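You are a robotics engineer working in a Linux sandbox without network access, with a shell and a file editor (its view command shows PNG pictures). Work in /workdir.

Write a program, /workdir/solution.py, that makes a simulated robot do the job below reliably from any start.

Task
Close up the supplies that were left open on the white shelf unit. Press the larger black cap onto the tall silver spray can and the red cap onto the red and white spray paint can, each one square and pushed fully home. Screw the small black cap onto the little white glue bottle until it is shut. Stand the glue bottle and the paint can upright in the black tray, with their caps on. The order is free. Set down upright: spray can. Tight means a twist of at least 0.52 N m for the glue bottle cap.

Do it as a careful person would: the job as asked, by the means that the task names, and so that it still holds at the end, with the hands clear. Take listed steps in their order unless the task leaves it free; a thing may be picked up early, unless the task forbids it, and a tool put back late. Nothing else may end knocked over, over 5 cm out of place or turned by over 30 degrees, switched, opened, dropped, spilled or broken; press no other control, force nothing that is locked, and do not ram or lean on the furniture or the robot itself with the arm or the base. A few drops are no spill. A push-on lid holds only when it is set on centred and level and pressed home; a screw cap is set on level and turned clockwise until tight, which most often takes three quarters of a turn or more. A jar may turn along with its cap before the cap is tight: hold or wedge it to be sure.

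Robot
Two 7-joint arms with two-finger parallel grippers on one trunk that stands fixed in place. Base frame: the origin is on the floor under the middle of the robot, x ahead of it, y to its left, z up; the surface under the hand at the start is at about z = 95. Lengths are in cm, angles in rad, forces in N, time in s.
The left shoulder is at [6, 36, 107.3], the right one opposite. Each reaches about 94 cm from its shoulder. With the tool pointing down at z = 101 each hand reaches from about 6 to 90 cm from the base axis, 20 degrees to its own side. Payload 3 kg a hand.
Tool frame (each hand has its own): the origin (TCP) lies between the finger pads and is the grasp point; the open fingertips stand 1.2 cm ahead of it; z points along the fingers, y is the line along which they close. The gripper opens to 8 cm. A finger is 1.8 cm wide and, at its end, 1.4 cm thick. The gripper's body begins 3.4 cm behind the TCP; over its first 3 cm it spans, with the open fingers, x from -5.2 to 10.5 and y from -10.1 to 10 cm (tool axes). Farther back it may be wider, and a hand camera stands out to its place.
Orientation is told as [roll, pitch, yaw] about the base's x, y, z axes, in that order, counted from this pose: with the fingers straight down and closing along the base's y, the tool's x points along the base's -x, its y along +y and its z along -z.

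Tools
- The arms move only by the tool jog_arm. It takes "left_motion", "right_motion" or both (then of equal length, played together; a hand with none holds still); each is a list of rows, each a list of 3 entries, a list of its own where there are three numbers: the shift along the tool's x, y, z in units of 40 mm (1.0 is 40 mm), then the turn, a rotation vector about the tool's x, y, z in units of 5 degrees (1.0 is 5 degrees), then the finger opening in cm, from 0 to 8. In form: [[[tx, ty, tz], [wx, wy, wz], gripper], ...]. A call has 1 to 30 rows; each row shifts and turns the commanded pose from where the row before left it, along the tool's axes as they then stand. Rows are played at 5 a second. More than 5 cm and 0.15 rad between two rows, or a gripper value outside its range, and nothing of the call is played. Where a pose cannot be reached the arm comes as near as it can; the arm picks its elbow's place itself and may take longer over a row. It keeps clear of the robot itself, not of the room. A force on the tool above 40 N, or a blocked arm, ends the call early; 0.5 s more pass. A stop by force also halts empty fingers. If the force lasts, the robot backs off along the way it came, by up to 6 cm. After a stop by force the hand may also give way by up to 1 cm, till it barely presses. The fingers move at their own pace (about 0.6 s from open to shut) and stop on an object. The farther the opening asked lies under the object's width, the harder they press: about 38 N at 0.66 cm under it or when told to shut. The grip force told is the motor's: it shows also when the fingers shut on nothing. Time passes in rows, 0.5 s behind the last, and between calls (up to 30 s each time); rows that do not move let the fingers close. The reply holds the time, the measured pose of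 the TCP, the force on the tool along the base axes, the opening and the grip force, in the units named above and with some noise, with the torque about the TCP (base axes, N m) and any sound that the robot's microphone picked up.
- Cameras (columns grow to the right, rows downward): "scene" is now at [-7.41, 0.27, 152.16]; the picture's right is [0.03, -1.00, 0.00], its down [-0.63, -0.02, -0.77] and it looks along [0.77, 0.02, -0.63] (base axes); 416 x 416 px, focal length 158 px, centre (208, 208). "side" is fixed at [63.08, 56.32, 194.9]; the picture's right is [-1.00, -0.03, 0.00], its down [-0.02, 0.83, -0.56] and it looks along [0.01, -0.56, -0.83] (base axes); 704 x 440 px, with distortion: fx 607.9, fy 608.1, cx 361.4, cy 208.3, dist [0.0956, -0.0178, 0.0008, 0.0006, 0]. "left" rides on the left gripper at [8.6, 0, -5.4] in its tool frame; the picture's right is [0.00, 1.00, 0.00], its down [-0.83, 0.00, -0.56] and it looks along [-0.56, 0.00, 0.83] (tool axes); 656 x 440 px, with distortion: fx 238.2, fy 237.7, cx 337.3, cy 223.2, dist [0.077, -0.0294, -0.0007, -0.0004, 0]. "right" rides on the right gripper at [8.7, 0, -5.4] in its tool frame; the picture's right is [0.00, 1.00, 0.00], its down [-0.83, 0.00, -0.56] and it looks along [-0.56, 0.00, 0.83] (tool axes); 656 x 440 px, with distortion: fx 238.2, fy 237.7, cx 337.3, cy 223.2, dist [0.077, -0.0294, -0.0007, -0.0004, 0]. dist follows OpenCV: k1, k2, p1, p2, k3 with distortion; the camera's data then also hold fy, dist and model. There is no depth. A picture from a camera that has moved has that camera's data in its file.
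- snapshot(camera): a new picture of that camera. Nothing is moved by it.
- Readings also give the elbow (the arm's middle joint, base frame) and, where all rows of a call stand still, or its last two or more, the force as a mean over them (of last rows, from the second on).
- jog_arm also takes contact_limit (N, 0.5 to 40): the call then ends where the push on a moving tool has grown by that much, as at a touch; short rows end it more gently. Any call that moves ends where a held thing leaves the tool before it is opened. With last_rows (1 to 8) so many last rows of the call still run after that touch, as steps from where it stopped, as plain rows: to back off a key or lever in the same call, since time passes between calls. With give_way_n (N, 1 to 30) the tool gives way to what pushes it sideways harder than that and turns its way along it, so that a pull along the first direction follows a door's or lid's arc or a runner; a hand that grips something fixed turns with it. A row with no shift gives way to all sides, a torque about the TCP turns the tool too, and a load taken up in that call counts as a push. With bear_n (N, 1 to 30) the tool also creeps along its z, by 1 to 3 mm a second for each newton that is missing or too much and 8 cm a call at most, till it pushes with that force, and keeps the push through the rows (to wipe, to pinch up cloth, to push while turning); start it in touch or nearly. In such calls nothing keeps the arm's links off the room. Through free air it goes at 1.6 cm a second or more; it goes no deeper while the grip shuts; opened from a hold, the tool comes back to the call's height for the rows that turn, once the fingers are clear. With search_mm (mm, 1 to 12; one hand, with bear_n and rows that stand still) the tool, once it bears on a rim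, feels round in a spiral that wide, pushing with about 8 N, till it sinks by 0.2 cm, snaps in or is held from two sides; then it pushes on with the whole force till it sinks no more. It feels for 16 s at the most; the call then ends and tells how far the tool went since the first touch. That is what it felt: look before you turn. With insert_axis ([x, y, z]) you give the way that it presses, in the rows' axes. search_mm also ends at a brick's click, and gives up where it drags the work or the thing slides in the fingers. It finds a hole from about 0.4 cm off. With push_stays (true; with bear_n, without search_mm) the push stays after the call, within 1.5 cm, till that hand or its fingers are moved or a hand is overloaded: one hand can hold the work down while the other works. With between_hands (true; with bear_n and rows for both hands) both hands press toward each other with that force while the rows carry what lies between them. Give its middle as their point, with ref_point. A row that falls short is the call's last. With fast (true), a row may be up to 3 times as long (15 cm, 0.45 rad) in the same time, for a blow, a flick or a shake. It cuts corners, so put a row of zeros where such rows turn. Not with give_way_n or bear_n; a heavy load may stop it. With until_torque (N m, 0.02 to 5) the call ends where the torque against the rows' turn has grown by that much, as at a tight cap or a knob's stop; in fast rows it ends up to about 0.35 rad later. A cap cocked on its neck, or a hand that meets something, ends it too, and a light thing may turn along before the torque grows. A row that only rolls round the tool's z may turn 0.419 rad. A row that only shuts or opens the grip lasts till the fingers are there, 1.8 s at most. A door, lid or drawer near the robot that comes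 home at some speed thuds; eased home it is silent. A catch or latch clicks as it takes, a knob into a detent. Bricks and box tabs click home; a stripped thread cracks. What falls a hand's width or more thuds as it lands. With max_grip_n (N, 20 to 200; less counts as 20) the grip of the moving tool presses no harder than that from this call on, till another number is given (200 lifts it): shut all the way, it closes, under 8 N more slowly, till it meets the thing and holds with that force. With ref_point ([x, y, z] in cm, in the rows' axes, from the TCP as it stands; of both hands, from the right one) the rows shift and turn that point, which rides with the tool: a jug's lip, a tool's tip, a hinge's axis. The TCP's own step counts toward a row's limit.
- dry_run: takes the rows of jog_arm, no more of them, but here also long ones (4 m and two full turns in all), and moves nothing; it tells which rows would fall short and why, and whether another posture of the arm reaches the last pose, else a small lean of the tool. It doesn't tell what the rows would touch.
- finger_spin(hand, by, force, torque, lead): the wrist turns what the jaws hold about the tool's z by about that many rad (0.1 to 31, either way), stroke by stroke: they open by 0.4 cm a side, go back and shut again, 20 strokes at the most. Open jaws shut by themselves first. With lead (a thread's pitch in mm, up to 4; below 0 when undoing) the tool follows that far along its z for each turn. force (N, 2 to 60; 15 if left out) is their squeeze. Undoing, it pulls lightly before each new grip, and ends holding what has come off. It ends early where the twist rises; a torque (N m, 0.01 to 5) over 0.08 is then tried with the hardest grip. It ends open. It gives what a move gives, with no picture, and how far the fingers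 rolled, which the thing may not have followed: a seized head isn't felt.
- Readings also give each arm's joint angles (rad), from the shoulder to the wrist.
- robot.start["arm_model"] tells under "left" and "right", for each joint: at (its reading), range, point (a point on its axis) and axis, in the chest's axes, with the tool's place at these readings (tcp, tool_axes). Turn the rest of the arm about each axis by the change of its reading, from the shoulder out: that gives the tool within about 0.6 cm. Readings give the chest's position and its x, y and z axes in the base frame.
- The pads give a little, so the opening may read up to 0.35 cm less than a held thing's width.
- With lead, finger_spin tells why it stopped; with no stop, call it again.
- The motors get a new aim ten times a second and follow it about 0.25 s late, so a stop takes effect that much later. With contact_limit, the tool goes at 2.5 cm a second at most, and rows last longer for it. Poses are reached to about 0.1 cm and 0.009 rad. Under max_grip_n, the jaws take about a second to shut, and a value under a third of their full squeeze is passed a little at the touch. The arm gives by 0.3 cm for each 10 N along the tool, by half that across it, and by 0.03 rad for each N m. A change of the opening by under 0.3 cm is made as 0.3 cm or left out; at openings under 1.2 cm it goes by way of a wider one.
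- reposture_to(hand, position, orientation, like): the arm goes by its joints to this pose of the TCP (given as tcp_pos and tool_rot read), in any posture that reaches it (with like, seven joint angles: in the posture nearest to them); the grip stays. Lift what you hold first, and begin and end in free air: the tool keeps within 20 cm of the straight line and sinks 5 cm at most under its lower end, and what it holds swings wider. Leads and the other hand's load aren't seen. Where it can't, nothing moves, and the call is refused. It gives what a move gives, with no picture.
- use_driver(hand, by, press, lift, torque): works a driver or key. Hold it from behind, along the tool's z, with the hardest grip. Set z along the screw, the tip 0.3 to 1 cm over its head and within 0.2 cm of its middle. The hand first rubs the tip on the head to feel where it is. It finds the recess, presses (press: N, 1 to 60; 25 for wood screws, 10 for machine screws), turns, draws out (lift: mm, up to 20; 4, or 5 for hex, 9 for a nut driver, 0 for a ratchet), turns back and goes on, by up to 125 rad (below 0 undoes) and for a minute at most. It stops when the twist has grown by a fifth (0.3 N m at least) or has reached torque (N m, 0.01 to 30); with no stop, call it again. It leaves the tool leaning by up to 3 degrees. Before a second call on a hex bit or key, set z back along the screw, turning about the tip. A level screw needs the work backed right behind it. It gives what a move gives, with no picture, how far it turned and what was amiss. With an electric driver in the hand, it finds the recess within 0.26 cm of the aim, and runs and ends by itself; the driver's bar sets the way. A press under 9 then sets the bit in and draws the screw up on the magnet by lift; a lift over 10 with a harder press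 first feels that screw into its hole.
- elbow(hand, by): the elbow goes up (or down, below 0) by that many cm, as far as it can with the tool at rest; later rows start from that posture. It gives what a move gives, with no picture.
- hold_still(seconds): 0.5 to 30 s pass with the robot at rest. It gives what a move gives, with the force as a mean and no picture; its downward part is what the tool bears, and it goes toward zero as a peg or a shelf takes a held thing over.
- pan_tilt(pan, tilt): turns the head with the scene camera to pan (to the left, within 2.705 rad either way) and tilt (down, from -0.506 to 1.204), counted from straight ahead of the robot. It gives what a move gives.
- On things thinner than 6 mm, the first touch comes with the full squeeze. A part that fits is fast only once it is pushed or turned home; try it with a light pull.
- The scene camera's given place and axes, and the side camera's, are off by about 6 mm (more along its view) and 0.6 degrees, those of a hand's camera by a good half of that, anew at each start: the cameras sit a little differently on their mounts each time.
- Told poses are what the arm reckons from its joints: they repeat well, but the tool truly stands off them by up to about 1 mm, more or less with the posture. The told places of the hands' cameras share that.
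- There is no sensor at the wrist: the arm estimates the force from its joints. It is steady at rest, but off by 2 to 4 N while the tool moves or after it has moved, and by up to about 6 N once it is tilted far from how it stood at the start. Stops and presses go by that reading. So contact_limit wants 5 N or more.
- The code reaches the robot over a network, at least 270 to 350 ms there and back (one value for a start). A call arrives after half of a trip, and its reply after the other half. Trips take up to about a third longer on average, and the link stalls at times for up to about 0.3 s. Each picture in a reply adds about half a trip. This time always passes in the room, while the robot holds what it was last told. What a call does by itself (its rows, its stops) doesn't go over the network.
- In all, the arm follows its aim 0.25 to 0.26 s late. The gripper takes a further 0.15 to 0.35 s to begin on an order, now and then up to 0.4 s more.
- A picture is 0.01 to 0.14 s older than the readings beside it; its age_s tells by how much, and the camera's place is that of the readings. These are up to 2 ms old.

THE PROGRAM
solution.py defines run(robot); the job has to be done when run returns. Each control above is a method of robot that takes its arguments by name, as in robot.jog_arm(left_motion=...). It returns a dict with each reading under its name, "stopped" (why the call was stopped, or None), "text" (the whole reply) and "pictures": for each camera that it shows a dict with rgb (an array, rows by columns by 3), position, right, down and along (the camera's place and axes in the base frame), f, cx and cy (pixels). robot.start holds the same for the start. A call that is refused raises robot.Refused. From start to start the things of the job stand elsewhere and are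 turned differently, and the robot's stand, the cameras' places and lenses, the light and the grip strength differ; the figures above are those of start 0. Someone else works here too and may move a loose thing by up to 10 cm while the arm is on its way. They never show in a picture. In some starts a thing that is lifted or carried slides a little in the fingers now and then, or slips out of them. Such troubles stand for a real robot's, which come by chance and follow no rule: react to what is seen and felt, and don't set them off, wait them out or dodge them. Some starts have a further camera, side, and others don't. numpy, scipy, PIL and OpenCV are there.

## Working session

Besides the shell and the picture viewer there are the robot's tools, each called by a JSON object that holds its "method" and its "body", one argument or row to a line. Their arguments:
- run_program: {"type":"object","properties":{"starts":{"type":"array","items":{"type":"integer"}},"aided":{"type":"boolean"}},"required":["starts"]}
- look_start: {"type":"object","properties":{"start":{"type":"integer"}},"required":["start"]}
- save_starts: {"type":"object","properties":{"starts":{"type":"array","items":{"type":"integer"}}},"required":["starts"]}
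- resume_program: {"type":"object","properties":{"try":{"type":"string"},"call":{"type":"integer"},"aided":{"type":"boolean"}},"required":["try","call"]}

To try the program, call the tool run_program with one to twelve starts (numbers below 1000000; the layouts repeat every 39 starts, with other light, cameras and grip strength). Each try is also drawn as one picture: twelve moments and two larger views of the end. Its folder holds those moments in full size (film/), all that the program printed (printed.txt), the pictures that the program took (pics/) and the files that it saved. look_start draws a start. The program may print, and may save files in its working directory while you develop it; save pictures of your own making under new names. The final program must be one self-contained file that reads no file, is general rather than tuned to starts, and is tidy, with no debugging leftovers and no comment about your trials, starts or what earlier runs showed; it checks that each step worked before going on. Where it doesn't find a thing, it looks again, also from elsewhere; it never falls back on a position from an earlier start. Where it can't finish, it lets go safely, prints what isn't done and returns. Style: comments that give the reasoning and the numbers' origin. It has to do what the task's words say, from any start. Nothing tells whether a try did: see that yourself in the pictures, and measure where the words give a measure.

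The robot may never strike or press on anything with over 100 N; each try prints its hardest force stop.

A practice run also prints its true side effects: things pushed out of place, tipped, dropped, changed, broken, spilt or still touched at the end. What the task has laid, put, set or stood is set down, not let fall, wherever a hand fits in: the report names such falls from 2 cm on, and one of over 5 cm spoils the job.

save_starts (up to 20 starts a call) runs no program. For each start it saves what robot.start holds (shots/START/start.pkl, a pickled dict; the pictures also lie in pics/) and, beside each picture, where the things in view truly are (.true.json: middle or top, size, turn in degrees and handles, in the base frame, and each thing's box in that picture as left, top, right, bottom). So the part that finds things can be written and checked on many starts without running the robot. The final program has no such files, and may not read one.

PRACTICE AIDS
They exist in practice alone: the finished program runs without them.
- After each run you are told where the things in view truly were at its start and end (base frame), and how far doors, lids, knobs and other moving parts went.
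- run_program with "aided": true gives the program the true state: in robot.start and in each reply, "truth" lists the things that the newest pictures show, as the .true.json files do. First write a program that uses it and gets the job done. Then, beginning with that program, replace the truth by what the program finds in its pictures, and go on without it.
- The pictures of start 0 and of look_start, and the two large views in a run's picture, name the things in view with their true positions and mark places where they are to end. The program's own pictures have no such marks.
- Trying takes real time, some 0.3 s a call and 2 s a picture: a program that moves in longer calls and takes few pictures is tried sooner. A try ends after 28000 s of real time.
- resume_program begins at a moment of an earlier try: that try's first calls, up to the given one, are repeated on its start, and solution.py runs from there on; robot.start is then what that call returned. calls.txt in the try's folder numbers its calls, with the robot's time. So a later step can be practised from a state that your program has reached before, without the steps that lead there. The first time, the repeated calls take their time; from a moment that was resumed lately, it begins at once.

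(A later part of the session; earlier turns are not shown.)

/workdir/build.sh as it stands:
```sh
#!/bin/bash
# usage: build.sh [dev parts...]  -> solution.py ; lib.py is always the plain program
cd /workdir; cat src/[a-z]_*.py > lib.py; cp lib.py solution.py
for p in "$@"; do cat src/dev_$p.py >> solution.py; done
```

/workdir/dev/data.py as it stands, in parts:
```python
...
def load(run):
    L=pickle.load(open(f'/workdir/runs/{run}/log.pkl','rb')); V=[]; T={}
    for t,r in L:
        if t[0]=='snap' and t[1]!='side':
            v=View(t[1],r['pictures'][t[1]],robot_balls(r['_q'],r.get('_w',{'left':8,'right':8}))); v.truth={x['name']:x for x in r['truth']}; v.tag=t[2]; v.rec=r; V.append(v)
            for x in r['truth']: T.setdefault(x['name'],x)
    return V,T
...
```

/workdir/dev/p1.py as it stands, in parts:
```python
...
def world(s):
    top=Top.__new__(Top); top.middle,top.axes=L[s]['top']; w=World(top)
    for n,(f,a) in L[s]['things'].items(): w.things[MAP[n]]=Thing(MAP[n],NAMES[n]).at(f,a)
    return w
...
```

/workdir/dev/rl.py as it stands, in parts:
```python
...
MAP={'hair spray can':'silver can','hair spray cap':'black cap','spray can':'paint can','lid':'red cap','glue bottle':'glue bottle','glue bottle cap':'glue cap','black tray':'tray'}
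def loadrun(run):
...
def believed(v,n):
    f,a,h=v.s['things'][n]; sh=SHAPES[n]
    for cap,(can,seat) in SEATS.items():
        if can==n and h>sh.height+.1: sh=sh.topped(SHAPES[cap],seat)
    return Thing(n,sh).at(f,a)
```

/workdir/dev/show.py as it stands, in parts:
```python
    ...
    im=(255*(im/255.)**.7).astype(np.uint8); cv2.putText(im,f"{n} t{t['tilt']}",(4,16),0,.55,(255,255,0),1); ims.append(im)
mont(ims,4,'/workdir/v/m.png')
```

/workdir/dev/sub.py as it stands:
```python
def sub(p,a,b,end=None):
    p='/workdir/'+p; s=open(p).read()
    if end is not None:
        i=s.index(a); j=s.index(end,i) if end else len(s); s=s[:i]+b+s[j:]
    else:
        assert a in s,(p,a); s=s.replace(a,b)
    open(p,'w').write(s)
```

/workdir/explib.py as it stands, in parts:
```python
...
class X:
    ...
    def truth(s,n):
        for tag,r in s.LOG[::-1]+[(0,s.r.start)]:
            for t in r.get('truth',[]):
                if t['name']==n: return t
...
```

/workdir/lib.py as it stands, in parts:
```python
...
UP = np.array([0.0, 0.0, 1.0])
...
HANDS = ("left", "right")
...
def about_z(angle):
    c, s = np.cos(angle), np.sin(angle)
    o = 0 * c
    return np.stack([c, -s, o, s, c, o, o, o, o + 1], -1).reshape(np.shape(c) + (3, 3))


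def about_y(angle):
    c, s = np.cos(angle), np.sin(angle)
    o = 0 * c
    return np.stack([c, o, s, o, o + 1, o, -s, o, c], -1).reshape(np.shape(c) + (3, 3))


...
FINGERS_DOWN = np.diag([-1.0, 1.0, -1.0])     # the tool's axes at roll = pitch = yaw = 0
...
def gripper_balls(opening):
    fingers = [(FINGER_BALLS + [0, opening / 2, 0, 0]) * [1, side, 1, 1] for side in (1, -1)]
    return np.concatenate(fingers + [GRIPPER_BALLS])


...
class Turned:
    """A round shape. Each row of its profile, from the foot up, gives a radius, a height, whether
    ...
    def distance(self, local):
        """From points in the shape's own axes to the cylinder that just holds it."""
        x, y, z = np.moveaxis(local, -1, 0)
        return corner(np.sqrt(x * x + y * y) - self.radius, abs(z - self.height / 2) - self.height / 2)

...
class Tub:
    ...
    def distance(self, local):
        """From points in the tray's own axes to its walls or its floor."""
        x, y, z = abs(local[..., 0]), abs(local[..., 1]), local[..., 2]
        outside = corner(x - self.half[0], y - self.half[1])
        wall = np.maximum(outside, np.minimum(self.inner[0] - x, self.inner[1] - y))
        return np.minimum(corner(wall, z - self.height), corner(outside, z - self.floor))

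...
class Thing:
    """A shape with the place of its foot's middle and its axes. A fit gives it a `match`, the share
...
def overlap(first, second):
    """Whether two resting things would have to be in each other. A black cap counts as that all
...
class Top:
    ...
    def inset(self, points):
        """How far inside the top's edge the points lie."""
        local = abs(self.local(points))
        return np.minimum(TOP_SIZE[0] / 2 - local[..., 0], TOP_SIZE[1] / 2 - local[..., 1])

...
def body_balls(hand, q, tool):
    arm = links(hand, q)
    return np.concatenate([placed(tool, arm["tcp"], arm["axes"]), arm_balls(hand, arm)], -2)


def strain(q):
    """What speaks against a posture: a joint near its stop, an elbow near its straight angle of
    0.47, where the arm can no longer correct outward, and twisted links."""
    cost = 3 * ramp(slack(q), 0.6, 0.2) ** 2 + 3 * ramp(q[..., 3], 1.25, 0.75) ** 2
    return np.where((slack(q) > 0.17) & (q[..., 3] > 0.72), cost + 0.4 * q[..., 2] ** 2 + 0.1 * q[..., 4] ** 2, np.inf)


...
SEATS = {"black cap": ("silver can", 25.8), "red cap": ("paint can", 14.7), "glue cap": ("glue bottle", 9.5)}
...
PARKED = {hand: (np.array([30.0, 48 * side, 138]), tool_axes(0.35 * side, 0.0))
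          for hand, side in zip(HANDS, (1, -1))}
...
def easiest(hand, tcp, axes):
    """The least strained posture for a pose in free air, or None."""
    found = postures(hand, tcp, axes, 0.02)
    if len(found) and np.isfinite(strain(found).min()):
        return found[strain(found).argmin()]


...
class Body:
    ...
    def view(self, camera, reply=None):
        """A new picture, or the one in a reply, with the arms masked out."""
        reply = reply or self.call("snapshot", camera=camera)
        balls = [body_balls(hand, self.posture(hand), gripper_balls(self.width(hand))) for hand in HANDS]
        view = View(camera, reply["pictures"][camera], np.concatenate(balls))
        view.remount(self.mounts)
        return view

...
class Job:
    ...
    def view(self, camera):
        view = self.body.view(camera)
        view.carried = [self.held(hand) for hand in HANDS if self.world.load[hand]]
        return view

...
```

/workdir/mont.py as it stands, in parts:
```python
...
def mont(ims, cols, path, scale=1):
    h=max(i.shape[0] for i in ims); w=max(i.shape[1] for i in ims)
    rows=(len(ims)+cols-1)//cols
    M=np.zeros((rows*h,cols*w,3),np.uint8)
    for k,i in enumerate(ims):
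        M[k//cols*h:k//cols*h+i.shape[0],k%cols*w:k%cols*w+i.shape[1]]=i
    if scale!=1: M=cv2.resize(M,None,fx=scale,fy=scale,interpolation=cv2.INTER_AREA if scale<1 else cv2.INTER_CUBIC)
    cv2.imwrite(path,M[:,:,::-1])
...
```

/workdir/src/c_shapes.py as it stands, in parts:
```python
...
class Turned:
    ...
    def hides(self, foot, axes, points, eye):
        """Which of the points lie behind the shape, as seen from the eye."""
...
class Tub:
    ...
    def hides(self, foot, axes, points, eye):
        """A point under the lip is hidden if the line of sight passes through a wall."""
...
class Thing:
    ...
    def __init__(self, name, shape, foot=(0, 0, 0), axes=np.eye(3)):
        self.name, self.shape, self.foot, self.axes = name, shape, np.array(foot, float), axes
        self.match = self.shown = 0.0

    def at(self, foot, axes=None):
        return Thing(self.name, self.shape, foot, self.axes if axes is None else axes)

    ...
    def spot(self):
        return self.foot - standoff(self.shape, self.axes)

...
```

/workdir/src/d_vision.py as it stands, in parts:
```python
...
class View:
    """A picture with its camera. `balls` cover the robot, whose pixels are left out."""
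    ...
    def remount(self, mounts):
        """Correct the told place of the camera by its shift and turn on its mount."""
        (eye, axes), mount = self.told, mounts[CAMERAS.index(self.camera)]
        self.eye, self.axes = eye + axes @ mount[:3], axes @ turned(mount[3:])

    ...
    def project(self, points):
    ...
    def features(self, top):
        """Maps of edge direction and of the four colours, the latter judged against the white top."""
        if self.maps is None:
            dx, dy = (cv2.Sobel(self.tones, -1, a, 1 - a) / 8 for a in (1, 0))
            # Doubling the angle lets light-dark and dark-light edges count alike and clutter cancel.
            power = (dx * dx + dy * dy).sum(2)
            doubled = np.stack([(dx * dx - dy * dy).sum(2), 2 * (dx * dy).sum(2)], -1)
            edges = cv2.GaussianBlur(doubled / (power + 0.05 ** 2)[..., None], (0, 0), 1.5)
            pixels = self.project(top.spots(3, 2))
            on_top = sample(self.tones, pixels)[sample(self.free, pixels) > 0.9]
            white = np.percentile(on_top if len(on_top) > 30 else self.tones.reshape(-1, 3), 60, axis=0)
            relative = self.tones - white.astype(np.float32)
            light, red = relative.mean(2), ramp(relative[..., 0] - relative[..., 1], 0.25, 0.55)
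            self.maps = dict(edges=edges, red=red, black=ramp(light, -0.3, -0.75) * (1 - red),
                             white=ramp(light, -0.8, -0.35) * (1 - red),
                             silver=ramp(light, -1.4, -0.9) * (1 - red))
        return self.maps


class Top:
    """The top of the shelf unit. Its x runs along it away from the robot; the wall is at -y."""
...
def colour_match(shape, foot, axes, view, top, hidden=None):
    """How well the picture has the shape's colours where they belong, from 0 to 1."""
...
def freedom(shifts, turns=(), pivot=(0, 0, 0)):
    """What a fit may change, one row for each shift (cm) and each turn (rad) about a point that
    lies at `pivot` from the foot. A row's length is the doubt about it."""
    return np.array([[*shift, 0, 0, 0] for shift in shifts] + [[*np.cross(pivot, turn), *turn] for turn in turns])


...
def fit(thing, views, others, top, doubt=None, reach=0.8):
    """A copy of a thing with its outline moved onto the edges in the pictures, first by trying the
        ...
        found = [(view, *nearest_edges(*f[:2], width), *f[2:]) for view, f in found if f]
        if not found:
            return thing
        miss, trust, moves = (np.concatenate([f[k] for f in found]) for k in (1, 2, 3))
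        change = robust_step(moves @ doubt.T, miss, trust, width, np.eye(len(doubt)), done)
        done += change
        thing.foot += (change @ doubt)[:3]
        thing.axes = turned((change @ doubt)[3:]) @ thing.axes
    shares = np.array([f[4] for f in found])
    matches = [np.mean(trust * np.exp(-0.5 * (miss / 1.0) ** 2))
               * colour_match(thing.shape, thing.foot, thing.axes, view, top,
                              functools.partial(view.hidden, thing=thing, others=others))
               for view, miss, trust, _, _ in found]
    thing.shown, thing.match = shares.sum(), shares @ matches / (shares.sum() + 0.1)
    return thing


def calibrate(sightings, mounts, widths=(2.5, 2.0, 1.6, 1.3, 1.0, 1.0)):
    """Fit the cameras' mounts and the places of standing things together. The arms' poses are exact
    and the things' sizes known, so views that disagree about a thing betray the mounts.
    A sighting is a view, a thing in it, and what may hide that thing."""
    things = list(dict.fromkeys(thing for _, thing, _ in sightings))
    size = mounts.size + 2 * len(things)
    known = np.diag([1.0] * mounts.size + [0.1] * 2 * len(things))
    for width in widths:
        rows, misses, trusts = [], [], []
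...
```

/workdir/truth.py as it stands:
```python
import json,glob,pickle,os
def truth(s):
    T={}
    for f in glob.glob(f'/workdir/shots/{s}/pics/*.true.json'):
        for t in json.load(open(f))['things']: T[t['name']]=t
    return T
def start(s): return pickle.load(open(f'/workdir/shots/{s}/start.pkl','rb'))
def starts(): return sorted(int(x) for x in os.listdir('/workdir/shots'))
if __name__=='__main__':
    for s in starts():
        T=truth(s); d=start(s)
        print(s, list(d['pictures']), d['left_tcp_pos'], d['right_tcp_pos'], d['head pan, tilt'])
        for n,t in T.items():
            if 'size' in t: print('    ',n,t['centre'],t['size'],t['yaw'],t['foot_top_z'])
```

```bash
cd /workdir && cat > dev/g1.py <<'E'
from rl import *
ims=[]
for run,n in eval(sys.argv[1]):
    V,top=loadrun(run); v=V[n]
    im=(255*(v.rgb/255.)**.75).astype(np.uint8)[60:380,170:510].copy()
    cv2.putText(im,f"{run} {n}",(4,16),0,.5,(255,255,0),1); ims.append(im)
mont(ims,4,'/workdir/v/m.png')
E
python3 dev/g1.py "[('020_start10',71),('020_start7',100),('020_start15',39),('020_start10',40),('021_start12',113),('021_start5',90),('021_start6',104),('020_start10',69)]" 2>&1 | tail -3; cat mont.py | head -20
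```

```text
import sys, numpy as np, cv2
from truth import *
def mont(ims, cols, path, scale=1):
    h=max(i.shape[0] for i in ims); w=max(i.shape[1] for i in ims)
    rows=(len(ims)+cols-1)//cols
    M=np.zeros((rows*h,cols*w,3),np.uint8)
    for k,i in enumerate(ims):
        M[k//cols*h:k//cols*h+i.shape[0],k%cols*w:k%cols*w+i.shape[1]]=i
    if scale!=1: M=cv2.resize(M,None,fx=scale,fy=scale,interpolation=cv2.INTER_AREA if scale<1 else cv2.INTER_CUBIC)
    cv2.imwrite(path,M[:,:,::-1])
if __name__=='__main__':
    cam=sys.argv[1]; ss=[int(x) for x in sys.argv[2].split(',')]
    ims=[]
    for s in ss:
        im=start(s)['pictures'][cam]['rgb'].copy()
        cv2.putText(im,str(s),(5,20),0,0.7,(255,255,0),2); ims.append(im)
    mont(ims,3,'v/m.png',float(sys.argv[3]) if len(sys.argv)>3 else 1)
```

View /workdir/v/m.png

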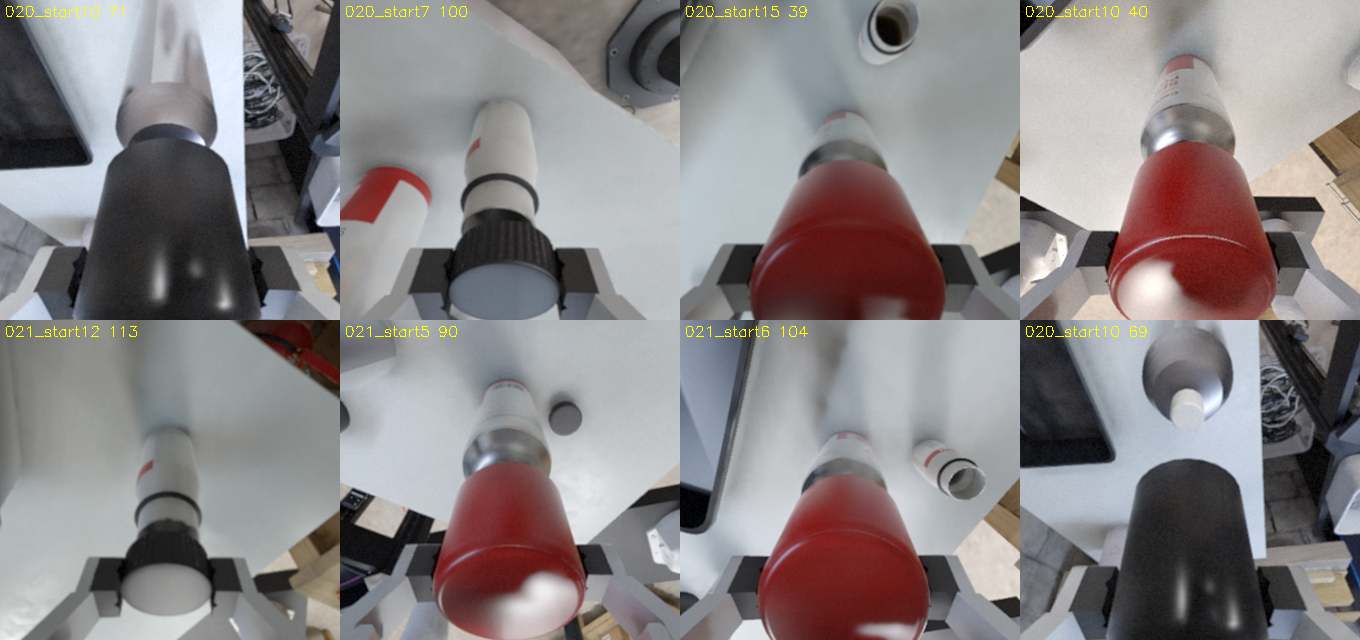

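```bash
cd /workdir && ./build.sh && cat > dev/g2.py <<'E'
from rl import *
import os
out=[]
for d in sorted(glob.glob('runs/02[01]_*')):
    run=os.path.basename(d); V,top=loadrun(run)
    for n,v in V.items():
        w=v.s['where']
        if n>0 and v.camera!='scene' and not any(x in w for x in('survey','tour','find_missing')):
            v.maps=None; v.run=run; v.top=top; v.n=n; out.append(v)
pickle.dump(out,open('dev/close.pkl','wb'))
import collections
print(len(out),collections.Counter(tuple(v.s['where'][-3:]) for v in out))
E
python3 dev/g2.py; ls -la dev/close.pkl
```

```text
bash:  6261 Killed                     python3 dev/g2.py
ls: cannot access 'dev/close.pkl': No such file or directory
```

```bash
cd /workdir && free -g | head -2; cat > dev/g2.py <<'E'
# collect the close pictures of runs into dev/close/RUN.pkl
import pickle,glob,os,sys,collections
os.makedirs('dev/close',exist_ok=True); C=collections.Counter()
for d in sorted(glob.glob(f'runs/{sys.argv[1]}*')):
    if not os.path.exists(d+'/log.pkl'): continue
    D=pickle.load(open(d+'/log.pkl','rb'))
    S=[s for s in D['snaps'] if s['camera']!='scene' and not any(x in s['where'] for x in('survey','tour','find_missing','<listcomp>'))]
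    C.update(tuple(s['where'][-3:]) for s in S)
    pickle.dump(dict(top=D['top'],snaps=S),open(f'dev/close/{os.path.basename(d)}.pkl','wb'))
print(C)
E
python3 dev/g2.py 02; du -sh dev/close
```

```text
               total        used        free      shared  buff/cache   available
Mem:               3           0           3           0           0           3
Counter({('advance', 'g', 'take'): 118, ('deliver', 'g', 'set_down'): 66, ('g', 'press_cap', 'line_up'): 48, ('g', 'take', 'view'): 44, ('g', 'set_down', 'view'): 39, ('g', 'let_go', 'view'): 37, ('g', 'start_thread', 'line_up'): 28, ('deliver', 'g', 'press_cap'): 24, ('press_cap', 'line_up', 'view'): 13, ('deliver', 'g', 'start_thread'): 12, ('deliver', 'g', 'tighten'): 11, ('start_thread', 'line_up', 'view'): 7, ('g', 'start_thread', 'view'): 3})
374M	dev/close
```

```bash
cd /workdir && python3 - <<'E'
import sys; sys.path.insert(0,'dev')
from sub import sub
sub('src/d_vision.py','''    shares = np.array([f[4] for f in found])
''','''    shares = np.array([f[4] for f in found])
    edges = np.array([np.mean(trust * np.exp(-0.5 * miss ** 2)) for _, miss, trust, _, _ in found])
    colours = [colour_match(thing.shape, thing.foot, thing.axes, view, top,
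                            functools.partial(view.hidden, thing=thing, others=others)) for view, *_ in found]
    thing.shown = shares.sum()
    thing.edges, thing.match = (shares @ part / (thing.shown + 0.1) for part in (edges, edges * colours))
    return thing


''',end='def calibrate')
sub('src/c_shapes.py','self.match = self.shown = 0.0','self.edges = self.match = self.shown = 0.0')
sub('src/d_vision.py','''            pixels = self.project(top.spots(3, 2))
''','''            spots = top.spots(3, 2)
            for load in self.carried:
                spots = spots[~load.shape.hides(load.foot, load.axes, spots, self.eye)]
            pixels = self.project(spots)
''')
E
./build.sh; cat > dev/cl.py <<'E'
from rl import *
import os
def closes(pat='*',where=None):
    for p in sorted(glob.glob(f'/workdir/dev/close/{pat}.pkl')):
        D=pickle.load(open(p,'rb')); top=Top.__new__(Top); top.middle,top.axes=D['top']
        for s in D['snaps']:
            if where and not any(w in s['where'] for w in where): continue
            B=np.concatenate([body_balls(h,s['q'][h],gripper_balls(s['w'][h])) for h in HANDS])
            v=View(s['camera'],s['picture'],B); v.remount(s['mounts']); v.s=s; v.truth={MAP[t['name']]:t for t in s['truth'] or [] if t['name'] in MAP}
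            v.run=os.path.basename(p)[:-4]; v.n=s['n']; v.top=top
            T={n:believed(v,n) for n in s['things']}
            v.carried=[t for t in T.values() if t.spot[2]>95.8]; v.things=[t for t in T.values() if t.spot[2]<=95.8]
            yield v
E
cat > dev/g3.py <<'E'
from cl import *
last=None
for v in closes(sys.argv[1],['line_up']):
    if not v.carried: continue
    cap=v.carried[0]; cn=SEATS[cap.name][0]; can=next(t for t in v.things if t.name==cn); tcp,axes=v.s['pose'][v.camera]
    look=np.linalg.norm((cap.foot-can.foot)[:2])>1.5
    if cap.name not in v.truth or cn not in v.truth: continue
    tr=lambda t:np.array(v.truth[t.name]['centre'])
    if look:
        c=fit(can,[v],[t for t in v.things if t is not can],v.top); ce=((c.foot-tr(can))*[1,1,0])@axes
        print(f"\n{v.run[1:3]}.{v.run[9:]:2} {cap.name[:3]} can e{c.edges:.2f} m{c.match:.2f} y{ce[1]*10:4.1f} | raw{(((cap.middle-tr(cap))@axes)[1]-ce[1])*10:5.1f} z{(cap.middle-tr(cap))[2]*10:4.1f}",end='')
    elif last==(v.run,cap.name,False): continue
    last=(v.run,cap.name,bool(look))
    doubt=freedom([0.4*UP,0.3*axes[:,1]])
    f=fit(cap,[v],v.things,v.top,doubt,.6)
    print(f" | e{f.edges:.2f} m{f.match:.2f} rel{(((f.middle-tr(cap))@axes)[1]-ce[1])*10:5.1f} z{(f.middle-tr(cap))[2]*10:4.1f}",end='')
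    if look: print(' alt',*[f"{fit(cap.at(cap.foot+k*UP),[v],v.things,v.top,doubt,.6).edges:.2f}" for k in (2,1.2,-1.2,-2)],end='')
E
python3 dev/g3.py "*" | sort -k2,2 -s
```

```text
20.2  bla can e0.54 m0.52 y-0.4 | raw  0.8 z 0.6 | e0.28 m0.28 rel  1.6 z-6.6 alt 0.15 0.16 0.30 0.21 | e0.41 m0.40 rel  0.3 z-0.4
20.3  bla can e0.60 m0.59 y 0.4 | raw -0.2 z 0.1 | e0.47 m0.45 rel  3.4 z 1.1 alt 0.29 0.34 0.34 0.35 | e0.66 m0.63 rel -0.9 z-0.4
20.5  bla can e0.60 m0.60 y 0.6 | raw -0.7 z 0.2 | e0.43 m0.39 rel  3.3 z 0.5 alt 0.17 0.29 0.35 0.34 | e0.54 m0.52 rel -0.5 z 0.9
20.6  bla can e0.51 m0.51 y 0.9 | raw -0.9 z-0.4 | e0.45 m0.38 rel  3.8 z 0.5 alt 0.15 0.18 0.34 0.32 | e0.57 m0.55 rel  0.7 z 0.7
20.7  bla can e0.53 m0.53 y 1.7 | raw -1.7 z-0.2 | e0.45 m0.35 rel  2.2 z 1.6 alt 0.28 0.26 0.34 0.28 | e0.64 m0.63 rel -1.1 z 0.8
20.9  bla can e0.53 m0.53 y-0.2 | raw  0.2 z 0.3 | e0.40 m0.34 rel  4.1 z 1.0 alt 0.30 0.40 0.28 0.24 | e0.49 m0.49 rel  0.7 z 0.7
21.5  bla can e0.21 m0.18 y-13.2 | raw 12.8 z-0.0 | e0.41 m0.39 rel 15.9 z 0.5 alt 0.21 0.24 0.34 0.34
21.5  bla can e0.55 m0.55 y 0.3 | raw -0.1 z-0.5 | e0.38 m0.33 rel -4.8 z 0.7 alt 0.20 0.33 0.34 0.34 | e0.52 m0.47 rel -0.7 z 0.7
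21.6  bla can e0.52 m0.51 y 1.1 | raw -0.6 z 0.1 | e0.47 m0.39 rel  4.4 z 0.9 alt 0.18 0.18 0.33 0.30 | e0.41 m0.40 rel  1.0 z 0.6
20.2  glu can e0.69 m0.62 y-1.2 | raw  0.8 z 0.1 | e0.37 m0.30 rel -0.4 z 1.1 alt 0.39 0.40 0.27 0.27 | e0.47 m0.40 rel  0.6 z 0.6
20.3  glu can e0.69 m0.64 y-0.5 | raw  0.4 z-0.1 | e0.49 m0.27 rel  0.7 z 0.9 alt 0.35 0.25 0.37 0.36 | e0.40 m0.25 rel  0.9 z 0.1
20.5  glu can e0.75 m0.71 y 0.5 | raw -0.8 z-0.4 | e0.59 m0.58 rel -0.5 z 0.4 alt 0.29 0.29 0.33 0.32 | e0.60 m0.60 rel -0.6 z-0.4
20.6  glu can e0.70 m0.63 y 0.8 | raw -1.3 z 0.7 | e0.54 m0.31 rel -1.0 z 0.1 alt 0.37 0.20 0.36 0.36 | e0.49 m0.28 rel -1.0 z-0.7
20.7  glu can e0.69 m0.63 y 2.6 | raw -2.6 z 0.5 | e0.65 m0.52 rel -0.5 z 0.1 alt 0.27 0.21 0.27 0.27 | e0.56 m0.40 rel -0.8 z-0.2
20.9  glu can e0.73 m0.67 y 1.6 | raw -1.6 z 0.4 | e0.57 m0.38 rel  0.5 z 1.6 alt 0.31 0.28 0.38 0.38 | e0.48 m0.32 rel -0.1 z 1.2
21.5  glu can e0.74 m0.70 y 0.2 | raw -0.6 z 0.7 | e0.53 m0.53 rel  0.0 z 1.3 alt 0.26 0.26 0.31 0.31 | e0.59 m0.59 rel -0.7 z 0.5
21.6  glu can e0.71 m0.65 y 1.3 | raw -1.3 z 0.5 | e0.54 m0.50 rel -0.5 z 1.8 alt 0.29 0.26 0.33 0.33 | e0.48 m0.43 rel -0.3 z 0.5
20.2  red can e0.40 m0.40 y-0.9 | raw  1.5 z 0.0 | e0.42 m0.35 rel  3.6 z 1.5 alt 0.33 0.32 0.33 0.25 | e0.39 m0.34 rel -2.7 z 0.8
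20.3  red can e0.57 m0.43 y 0.8 | raw -0.7 z 1.3 | e0.41 m0.38 rel  2.2 z-0.1 alt 0.29 0.29 0.44 0.30 | e0.64 m0.60 rel -0.1 z-0.3
20.5  red can e0.57 m0.47 y-0.5 | raw  0.9 z 0.3 | e0.56 m0.41 rel  2.1 z-0.4 alt 0.33 0.37 0.28 0.27 | e0.58 m0.36 rel -2.0 z-0.3
20.6  red can e0.38 m0.37 y 0.3 | raw -0.8 z 1.8 | e0.42 m0.28 rel -2.6 z 1.0 alt 0.29 0.25 0.37 0.26 | e0.53 m0.38 rel -0.2 z 0.3
20.7  red can e0.52 m0.40 y 2.7 | raw -2.1 z 1.2 | e0.47 m0.39 rel  1.7 z 0.2 alt 0.23 0.31 0.28 0.27 | e0.50 m0.43 rel  1.7 z-0.2
20.9  red can e0.56 m0.38 y 0.7 | raw -1.4 z-0.2 | e0.53 m0.41 rel -3.2 z 1.5 alt 0.26 0.30 0.28 0.28 | e0.56 m0.43 rel -2.4 z 1.5
21.5  red can e0.56 m0.37 y 0.2 | raw -1.0 z 1.1 | e0.45 m0.28 rel -2.8 z 0.4 alt 0.23 0.38 0.27 0.25 | e0.46 m0.26 rel -2.5 z 0.0
21.6  red can e0.39 m0.39 y 1.1 | raw -1.5 z-0.7 | e0.43 m0.31 rel  1.5 z-2.0 alt 0.29 0.28 0.40 0.24 | e0.41 m0.29 rel  0.5 z 0.6
20.10 bla can e0.46 m0.46 y 0.1 | raw -0.6 z-0.0 | e0.37 m0.30 rel -4.1 z 6.1 alt 0.17 0.29 0.32 0.31 | e0.64 m0.60 rel -1.0 z 0.7
20.11 bla can e0.55 m0.55 y-0.6 | raw  0.6 z-0.5 | e0.35 m0.33 rel -3.0 z 1.4 alt 0.20 0.26 0.25 0.25 | e0.53 m0.50 rel  1.1 z 0.4
20.12 bla can e0.53 m0.51 y-0.4 | raw  0.6 z-0.4 | e0.42 m0.33 rel  4.2 z 0.5 alt 0.27 0.23 0.36 0.27 | e0.55 m0.54 rel  0.4 z 0.4
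20.15 bla can e0.53 m0.51 y 1.4 | raw -1.8 z-0.4 | e0.35 m0.33 rel -3.7 z-0.1 alt 0.28 0.27 0.28 0.29 | e0.67 m0.65 rel  0.1 z-0.2
20.22 bla can e0.60 m0.59 y 0.4 | raw  0.0 z 6.6 | e0.41 m0.25 rel  3.3 z 1.1 alt 0.28 0.25 0.41 0.31 | e0.49 m0.39 rel -0.6 z 1.0
21.12 bla can e0.62 m0.60 y-0.6 | raw  0.4 z 0.2 | e0.37 m0.32 rel -4.3 z 1.2 alt 0.20 0.26 0.34 0.34 | e0.59 m0.59 rel  0.0 z 0.4
20.10 glu can e0.74 m0.69 y 1.5 | raw -1.7 z-0.4 | e0.55 m0.45 rel  0.1 z 0.1 alt 0.24 0.31 0.39 0.40 | e0.61 m0.50 rel  0.2 z-0.7
20.11 glu can e0.73 m0.63 y 1.0 | raw -1.2 z 0.9 | e0.60 m0.60 rel -0.3 z 0.8 alt 0.27 0.34 0.28 0.28 | e0.52 m0.51 rel  0.5 z 0.2
20.12 glu can e0.64 m0.56 y-0.7 | raw  1.0 z 0.3 | e0.55 m0.30 rel  0.5 z 1.9 alt 0.36 0.16 0.33 0.33 | e0.54 m0.31 rel  0.8 z 1.7
20.13 glu can e0.68 m0.65 y-1.0 | raw  1.0 z 2.8 | e0.60 m0.37 rel  0.3 z 1.0 alt 0.44 0.39 0.39 0.39 | e0.43 m0.31 rel -0.3 z-0.3
20.13 glu can e0.69 m0.66 y-1.3 | raw -0.1 z 2.6 | e0.62 m0.39 rel  0.2 z 1.0 alt 0.33 0.28 0.40 0.40 | e0.56 m0.38 rel  0.7 z 1.2
20.15 glu can e0.66 m0.57 y 2.4 | raw -1.2 z-0.7 | e0.55 m0.30 rel  0.8 z-0.2 alt 0.32 0.26 0.27 0.27 | e0.37 m0.22 rel  0.3 z 0.8
20.22 glu can e0.69 m0.63 y 1.2 | raw -1.3 z 2.9 | e0.43 m0.34 rel -0.5 z 2.8 alt 0.37 0.37 0.30 0.30 | e0.37 m0.30 rel  0.2 z 0.3
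20.22 glu can e0.70 m0.66 y 1.0 | raw  0.2 z 2.7 | e0.50 m0.39 rel  0.2 z 1.2 alt 0.30 0.34 0.35 0.29 | e0.49 m0.39 rel  0.1 z 1.3
21.12 glu can e0.20 m0.11 y-6.4 | raw  6.4 z 1.4 | e0.50 m0.27 rel  5.9 z 1.7 alt 0.22 0.16 0.33 0.34
21.12 glu can e0.64 m0.56 y-0.9 | raw  1.5 z 1.8 | e0.55 m0.29 rel  1.0 z 1.2 alt 0.21 0.22 0.33 0.32 | e0.52 m0.28 rel  0.5 z 0.8
20.10 red can e0.51 m0.39 y 1.6 | raw -0.6 z-0.0 | e0.52 m0.34 rel  3.1 z 0.1 alt 0.34 0.35 0.32 0.28 | e0.49 m0.34 rel  2.4 z-0.3
20.11 red can e0.60 m0.47 y-0.3 | raw  0.8 z 0.3 | e0.42 m0.38 rel  1.6 z 0.1 alt 0.30 0.32 0.34 0.23 | e0.46 m0.38 rel -2.3 z 0.2
20.12 red can e0.53 m0.33 y-0.2 | raw  0.3 z 0.4 | e0.36 m0.26 rel  1.3 z-1.0 alt 0.30 0.27 0.33 0.28 | e0.43 m0.36 rel -0.4 z-0.7
20.13 red can e0.52 m0.33 y-1.2 | raw  1.3 z 0.2 | e0.49 m0.28 rel -2.1 z-0.3 alt 0.29 0.29 0.25 0.24 | e0.47 m0.33 rel -2.3 z 0.3 | e0.30 m0.28 rel -3.7 z-1.3
20.15 red can e0.39 m0.39 y 2.5 | raw -1.8 z 0.6 | e0.38 m0.22 rel  2.5 z 1.0 alt 0.33 0.33 0.35 0.28 | e0.74 m0.49 rel  0.1 z 1.1
20.22 red can e0.56 m0.39 y 1.6 | raw -1.1 z 0.7 | e0.45 m0.36 rel  1.4 z 1.5 alt 0.26 0.26 0.24 0.27 | e0.47 m0.46 rel -1.1 z 1.2
21.12 red can e0.55 m0.34 y-0.3 | raw  0.1 z 0.2 | e0.41 m0.28 rel  1.8 z 0.4 alt 0.29 0.29 0.29 0.28 | e0.41 m0.32 rel -1.1 z-0.8
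```

```bash
cd /workdir && cat > dev/g4.py <<'E'
from cl import *
import collections
S=collections.defaultdict(list)
def scaled(t,k): return Thing(t.name,Turned(*[(r*k,h,l,c) for r,h,l,c in t.shape.profile]),t.foot,t.axes)
last=None
for v in closes('*',['line_up']):
    if not v.carried: continue
    cap=v.carried[0]; cn=SEATS[cap.name][0]; can=next(t for t in v.things if t.name==cn); tcp,axes=v.s['pose'][v.camera]
    look=np.linalg.norm((cap.foot-can.foot)[:2])>1.5
    if cap.name not in v.truth or cn not in v.truth: continue
    tr=lambda t:np.array(v.truth[t.name]['centre'])
    if look:
        c=fit(can,[v],[t for t in v.things if t is not can],v.top); ce=((c.foot-tr(can))*[1,1,0])@axes
    elif last==(v.run,cap.name,False): continue
    last=(v.run,cap.name,bool(look))
    if c.match<.2: continue
    doubt=freedom([0.4*UP,0.3*axes[:,1]]); w=v.s['w'][v.camera]
    S[cap.name,look,'w'].append(w)
    for add in (0,.15,.3):
        f=fit(scaled(cap,(w+add)/(2*cap.shape.radius)),[v],v.things,v.top,doubt,.6)
        S[cap.name,look,add].append((f.edges,(((f.middle-tr(cap))@axes)[1]-ce[1])*10))
for k,a in sorted(S.items(),key=str):
    a=np.array(a)
    if k[2]=='w': print(k,a.min(),np.median(a),a.max())
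    else: print(k,f'edges min{a[:,0].min():.2f} mean{a[:,0].mean():.2f} rms{np.sqrt((a[:,1]**2).mean()):.1f} max{abs(a[:,1]).max():.1f}')
E
python3 dev/g4.py
```

```text
('black cap', np.False_, 'w') 4.75 5.78 5.88
('black cap', np.False_, 0) edges min0.37 mean0.47 rms1.0 max2.3
('black cap', np.False_, 0.15) edges min0.24 mean0.40 rms1.4 max2.6
('black cap', np.False_, 0.3) edges min0.32 mean0.38 rms2.3 max3.8
('black cap', np.True_, 'w') 4.84 5.005 5.08
('black cap', np.True_, 0) edges min0.26 mean0.39 rms0.7 max1.3
('black cap', np.True_, 0.15) edges min0.27 mean0.40 rms1.3 max2.5
('black cap', np.True_, 0.3) edges min0.30 mean0.40 rms1.9 max3.4
('glue cap', np.False_, 'w') 3.63 3.66 3.7
('glue cap', np.False_, 0) edges min0.36 mean0.55 rms0.7 max1.5
('glue cap', np.False_, 0.15) edges min0.37 mean0.47 rms0.7 max1.3
('glue cap', np.False_, 0.3) edges min0.28 mean0.37 rms1.4 max2.8
('glue cap', np.True_, 'w') 3.63 3.66 3.7
('glue cap', np.True_, 0) edges min0.40 mean0.60 rms0.7 max1.6
('glue cap', np.True_, 0.15) edges min0.44 mean0.52 rms0.7 max1.3
('glue cap', np.True_, 0.3) edges min0.35 mean0.47 rms0.8 max1.4
('red cap', np.False_, 'w') 5.84 5.97 6.55
('red cap', np.False_, 0) edges min0.42 mean0.52 rms0.8 max1.7
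('red cap', np.False_, 0.15) edges min0.43 mean0.50 rms0.7 max1.3
('red cap', np.False_, 0.3) edges min0.40 mean0.49 rms1.4 max2.3
('red cap', np.True_, 'w') 5.84 5.97 6.04
('red cap', np.True_, 0) edges min0.35 mean0.51 rms0.6 max1.1
('red cap', np.True_, 0.15) edges min0.41 mean0.49 rms0.7 max1.4
('red cap', np.True_, 0.3) edges min0.35 mean0.43 rms1.6 max2.7
```

```bash
cd /workdir && cat > dev/g5.py <<'E'
from cl import *
import collections
S=collections.defaultdict(list); rng=np.random.default_rng(0)
for v in closes('020*',['take']):
    tcp,axes=v.s['pose'][v.camera]
    if v.carried: continue
    c=tcp+axes[:,2]*8; t=min(v.things,key=lambda t:t.shape.distance((c-t.foot)@t.axes))
    if t.name not in v.truth or t.name=='tray': continue
    if t.shape.distance((c-t.foot)@t.axes)>2: continue
    o=[x for x in v.things if x is not t]; f=fit(t,[v],o,v.top); S[t.name,'true'].append((f.edges,f.match))
    for k in range(6):
        a=rng.uniform(0,6.3); g=t.at(t.foot+rng.uniform(2,9)*np.array([np.cos(a),np.sin(a),0]))
        if any(overlap(g,x) for x in o): continue
        g=fit(g,[v],o,v.top)
        if np.linalg.norm(g.foot-f.foot)>.5: S[t.name,'wrong'].append((g.edges,g.match))
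for k,a in sorted(S.items()):
    a=np.array(a); q=[0,10,50] if k[1]=='true' else [50,90,100]
    print(k,len(a),'edges',np.percentile(a[:,0],q).round(2),'match',np.percentile(a[:,1],q).round(2))
E
python3 dev/g5.py
```

```text
('black cap', 'true') 12 edges [0.39 0.42 0.7 ] match [0.34 0.39 0.63]
('black cap', 'wrong') 68 edges [0.12 0.23 0.36] match [0.01 0.14 0.2 ]
('glue bottle', 'true') 17 edges [0.5  0.52 0.62] match [0.42 0.5  0.55]
('glue bottle', 'wrong') 101 edges [0.18 0.28 0.38] match [0.1  0.21 0.3 ]
('glue cap', 'true') 12 edges [0.68 0.69 0.71] match [0.36 0.37 0.45]
('glue cap', 'wrong') 72 edges [0.08 0.22 0.38] match [0.   0.12 0.32]
('paint can', 'true') 19 edges [0.39 0.39 0.59] match [0.23 0.25 0.43]
('paint can', 'wrong') 109 edges [0.15 0.24 0.34] match [0.07 0.14 0.24]
('red cap', 'true') 12 edges [0.54 0.65 0.71] match [0.38 0.4  0.58]
('red cap', 'wrong') 72 edges [0.15 0.25 0.3 ] match [0.02 0.15 0.24]
```

```bash
cd /workdir && cat > dev/h1.py <<'E'
from lib import *
for z in (132,140):
  for x in (42,50,58):
    out=[]
    for hand,s in zip(HANDS,(1,-1)):
        base=about_z(s*np.pi/2)@about_y(np.pi/2)   # cap axis toward that hand
        for roll in (0,90,180,270):
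            axes=base@about_z(np.radians(roll))@FINGERS_DOWN
            q=easiest(hand,np.array([x,s*1.5,z]),axes)
            out.append(f"{hand[0]}{roll}:"+('--' if q is None else f"{strain(q):.1f}/{abs(q-easiest(hand,*PARKED[hand])).max():.1f}"))
            if z==132 and x==42: print(hand,roll,'cam',axes[:,0].round(1),'z',axes[:,2].round(1))
    print(x,z,*out)
E
python3 dev/h1.py; python3 - <<'E'
import sys; sys.path.insert(0,'/workdir/dev'); sys.path.insert(0,'/workdir')
import os; os.chdir('/workdir')
from p1 import *
r=[]
for s in L:
    w=world(s); f=w.top.spots(3,6); k=np.linalg.norm(f[:,:2]-[48,0],axis=1).argmin(); r.append((round(float(w.top.inset(np.array([48,0,95.])))),))
print(r)
E
```

```text
left 0 cam [-0. -0.  1.] z [-0. -1. -0.]
left 90 cam [ 1. -0.  0.] z [-0. -1. -0.]
left 180 cam [ 0.  0. -1.] z [-0. -1. -0.]
left 270 cam [-1.  0. -0.] z [-0. -1. -0.]
right 0 cam [-0.  0.  1.] z [-0.  1. -0.]
right 90 cam [-1. -0.  0.] z [-0.  1. -0.]
right 180 cam [-0. -0. -1.] z [-0.  1. -0.]
right 270 cam [ 1.  0. -0.] z [-0.  1. -0.]
42 132 l0:0.3/1.7 l90:0.4/3.0 l180:0.3/1.8 l270:0.3/1.7 r0:0.3/1.7 r90:0.3/1.7 r180:0.3/1.8 r270:0.4/3.0
50 132 l0:0.3/1.7 l90:0.5/2.9 l180:0.3/1.8 l270:0.3/1.8 r0:0.3/1.7 r90:0.3/1.8 r180:0.3/1.8 r270:0.5/2.9
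58 132 l0:0.4/1.7 l90:0.6/2.8 l180:0.3/1.8 l270:0.6/2.6 r0:0.4/1.7 r90:0.6/2.6 r180:0.3/1.8 r270:0.6/2.8
42 140 l0:0.3/1.5 l90:0.3/2.7 l180:0.3/1.6 l270:0.3/1.6 r0:0.3/1.5 r90:0.3/1.6 r180:0.3/1.6 r270:0.3/2.7
50 140 l0:0.3/1.7 l90:0.4/2.6 l180:0.3/1.7 l270:0.4/1.7 r0:0.3/1.7 r90:0.4/1.7 r180:0.3/1.7 r270:0.4/2.6
58 140 l0:0.7/1.7 l90:0.5/2.7 l180:0.5/2.7 l270:0.5/2.7 r0:0.7/1.7 r90:0.5/2.7 r180:0.5/2.7 r270:0.5/2.7
[(16,), (16,), (11,), (16,), (15,), (16,), (11,), (16,), (16,), (12,), (15,), (15,), (16,), (16,), (2,), (16,), (11,), (16,), (-5,), (13,), (16,), (15,), (16,), (0,), (15,), (16,), (1,), (15,), (11,), (-23,), (15,), (16,), (16,), (15,), (16,), (16,), (11,), (10,), (-4,)]
```

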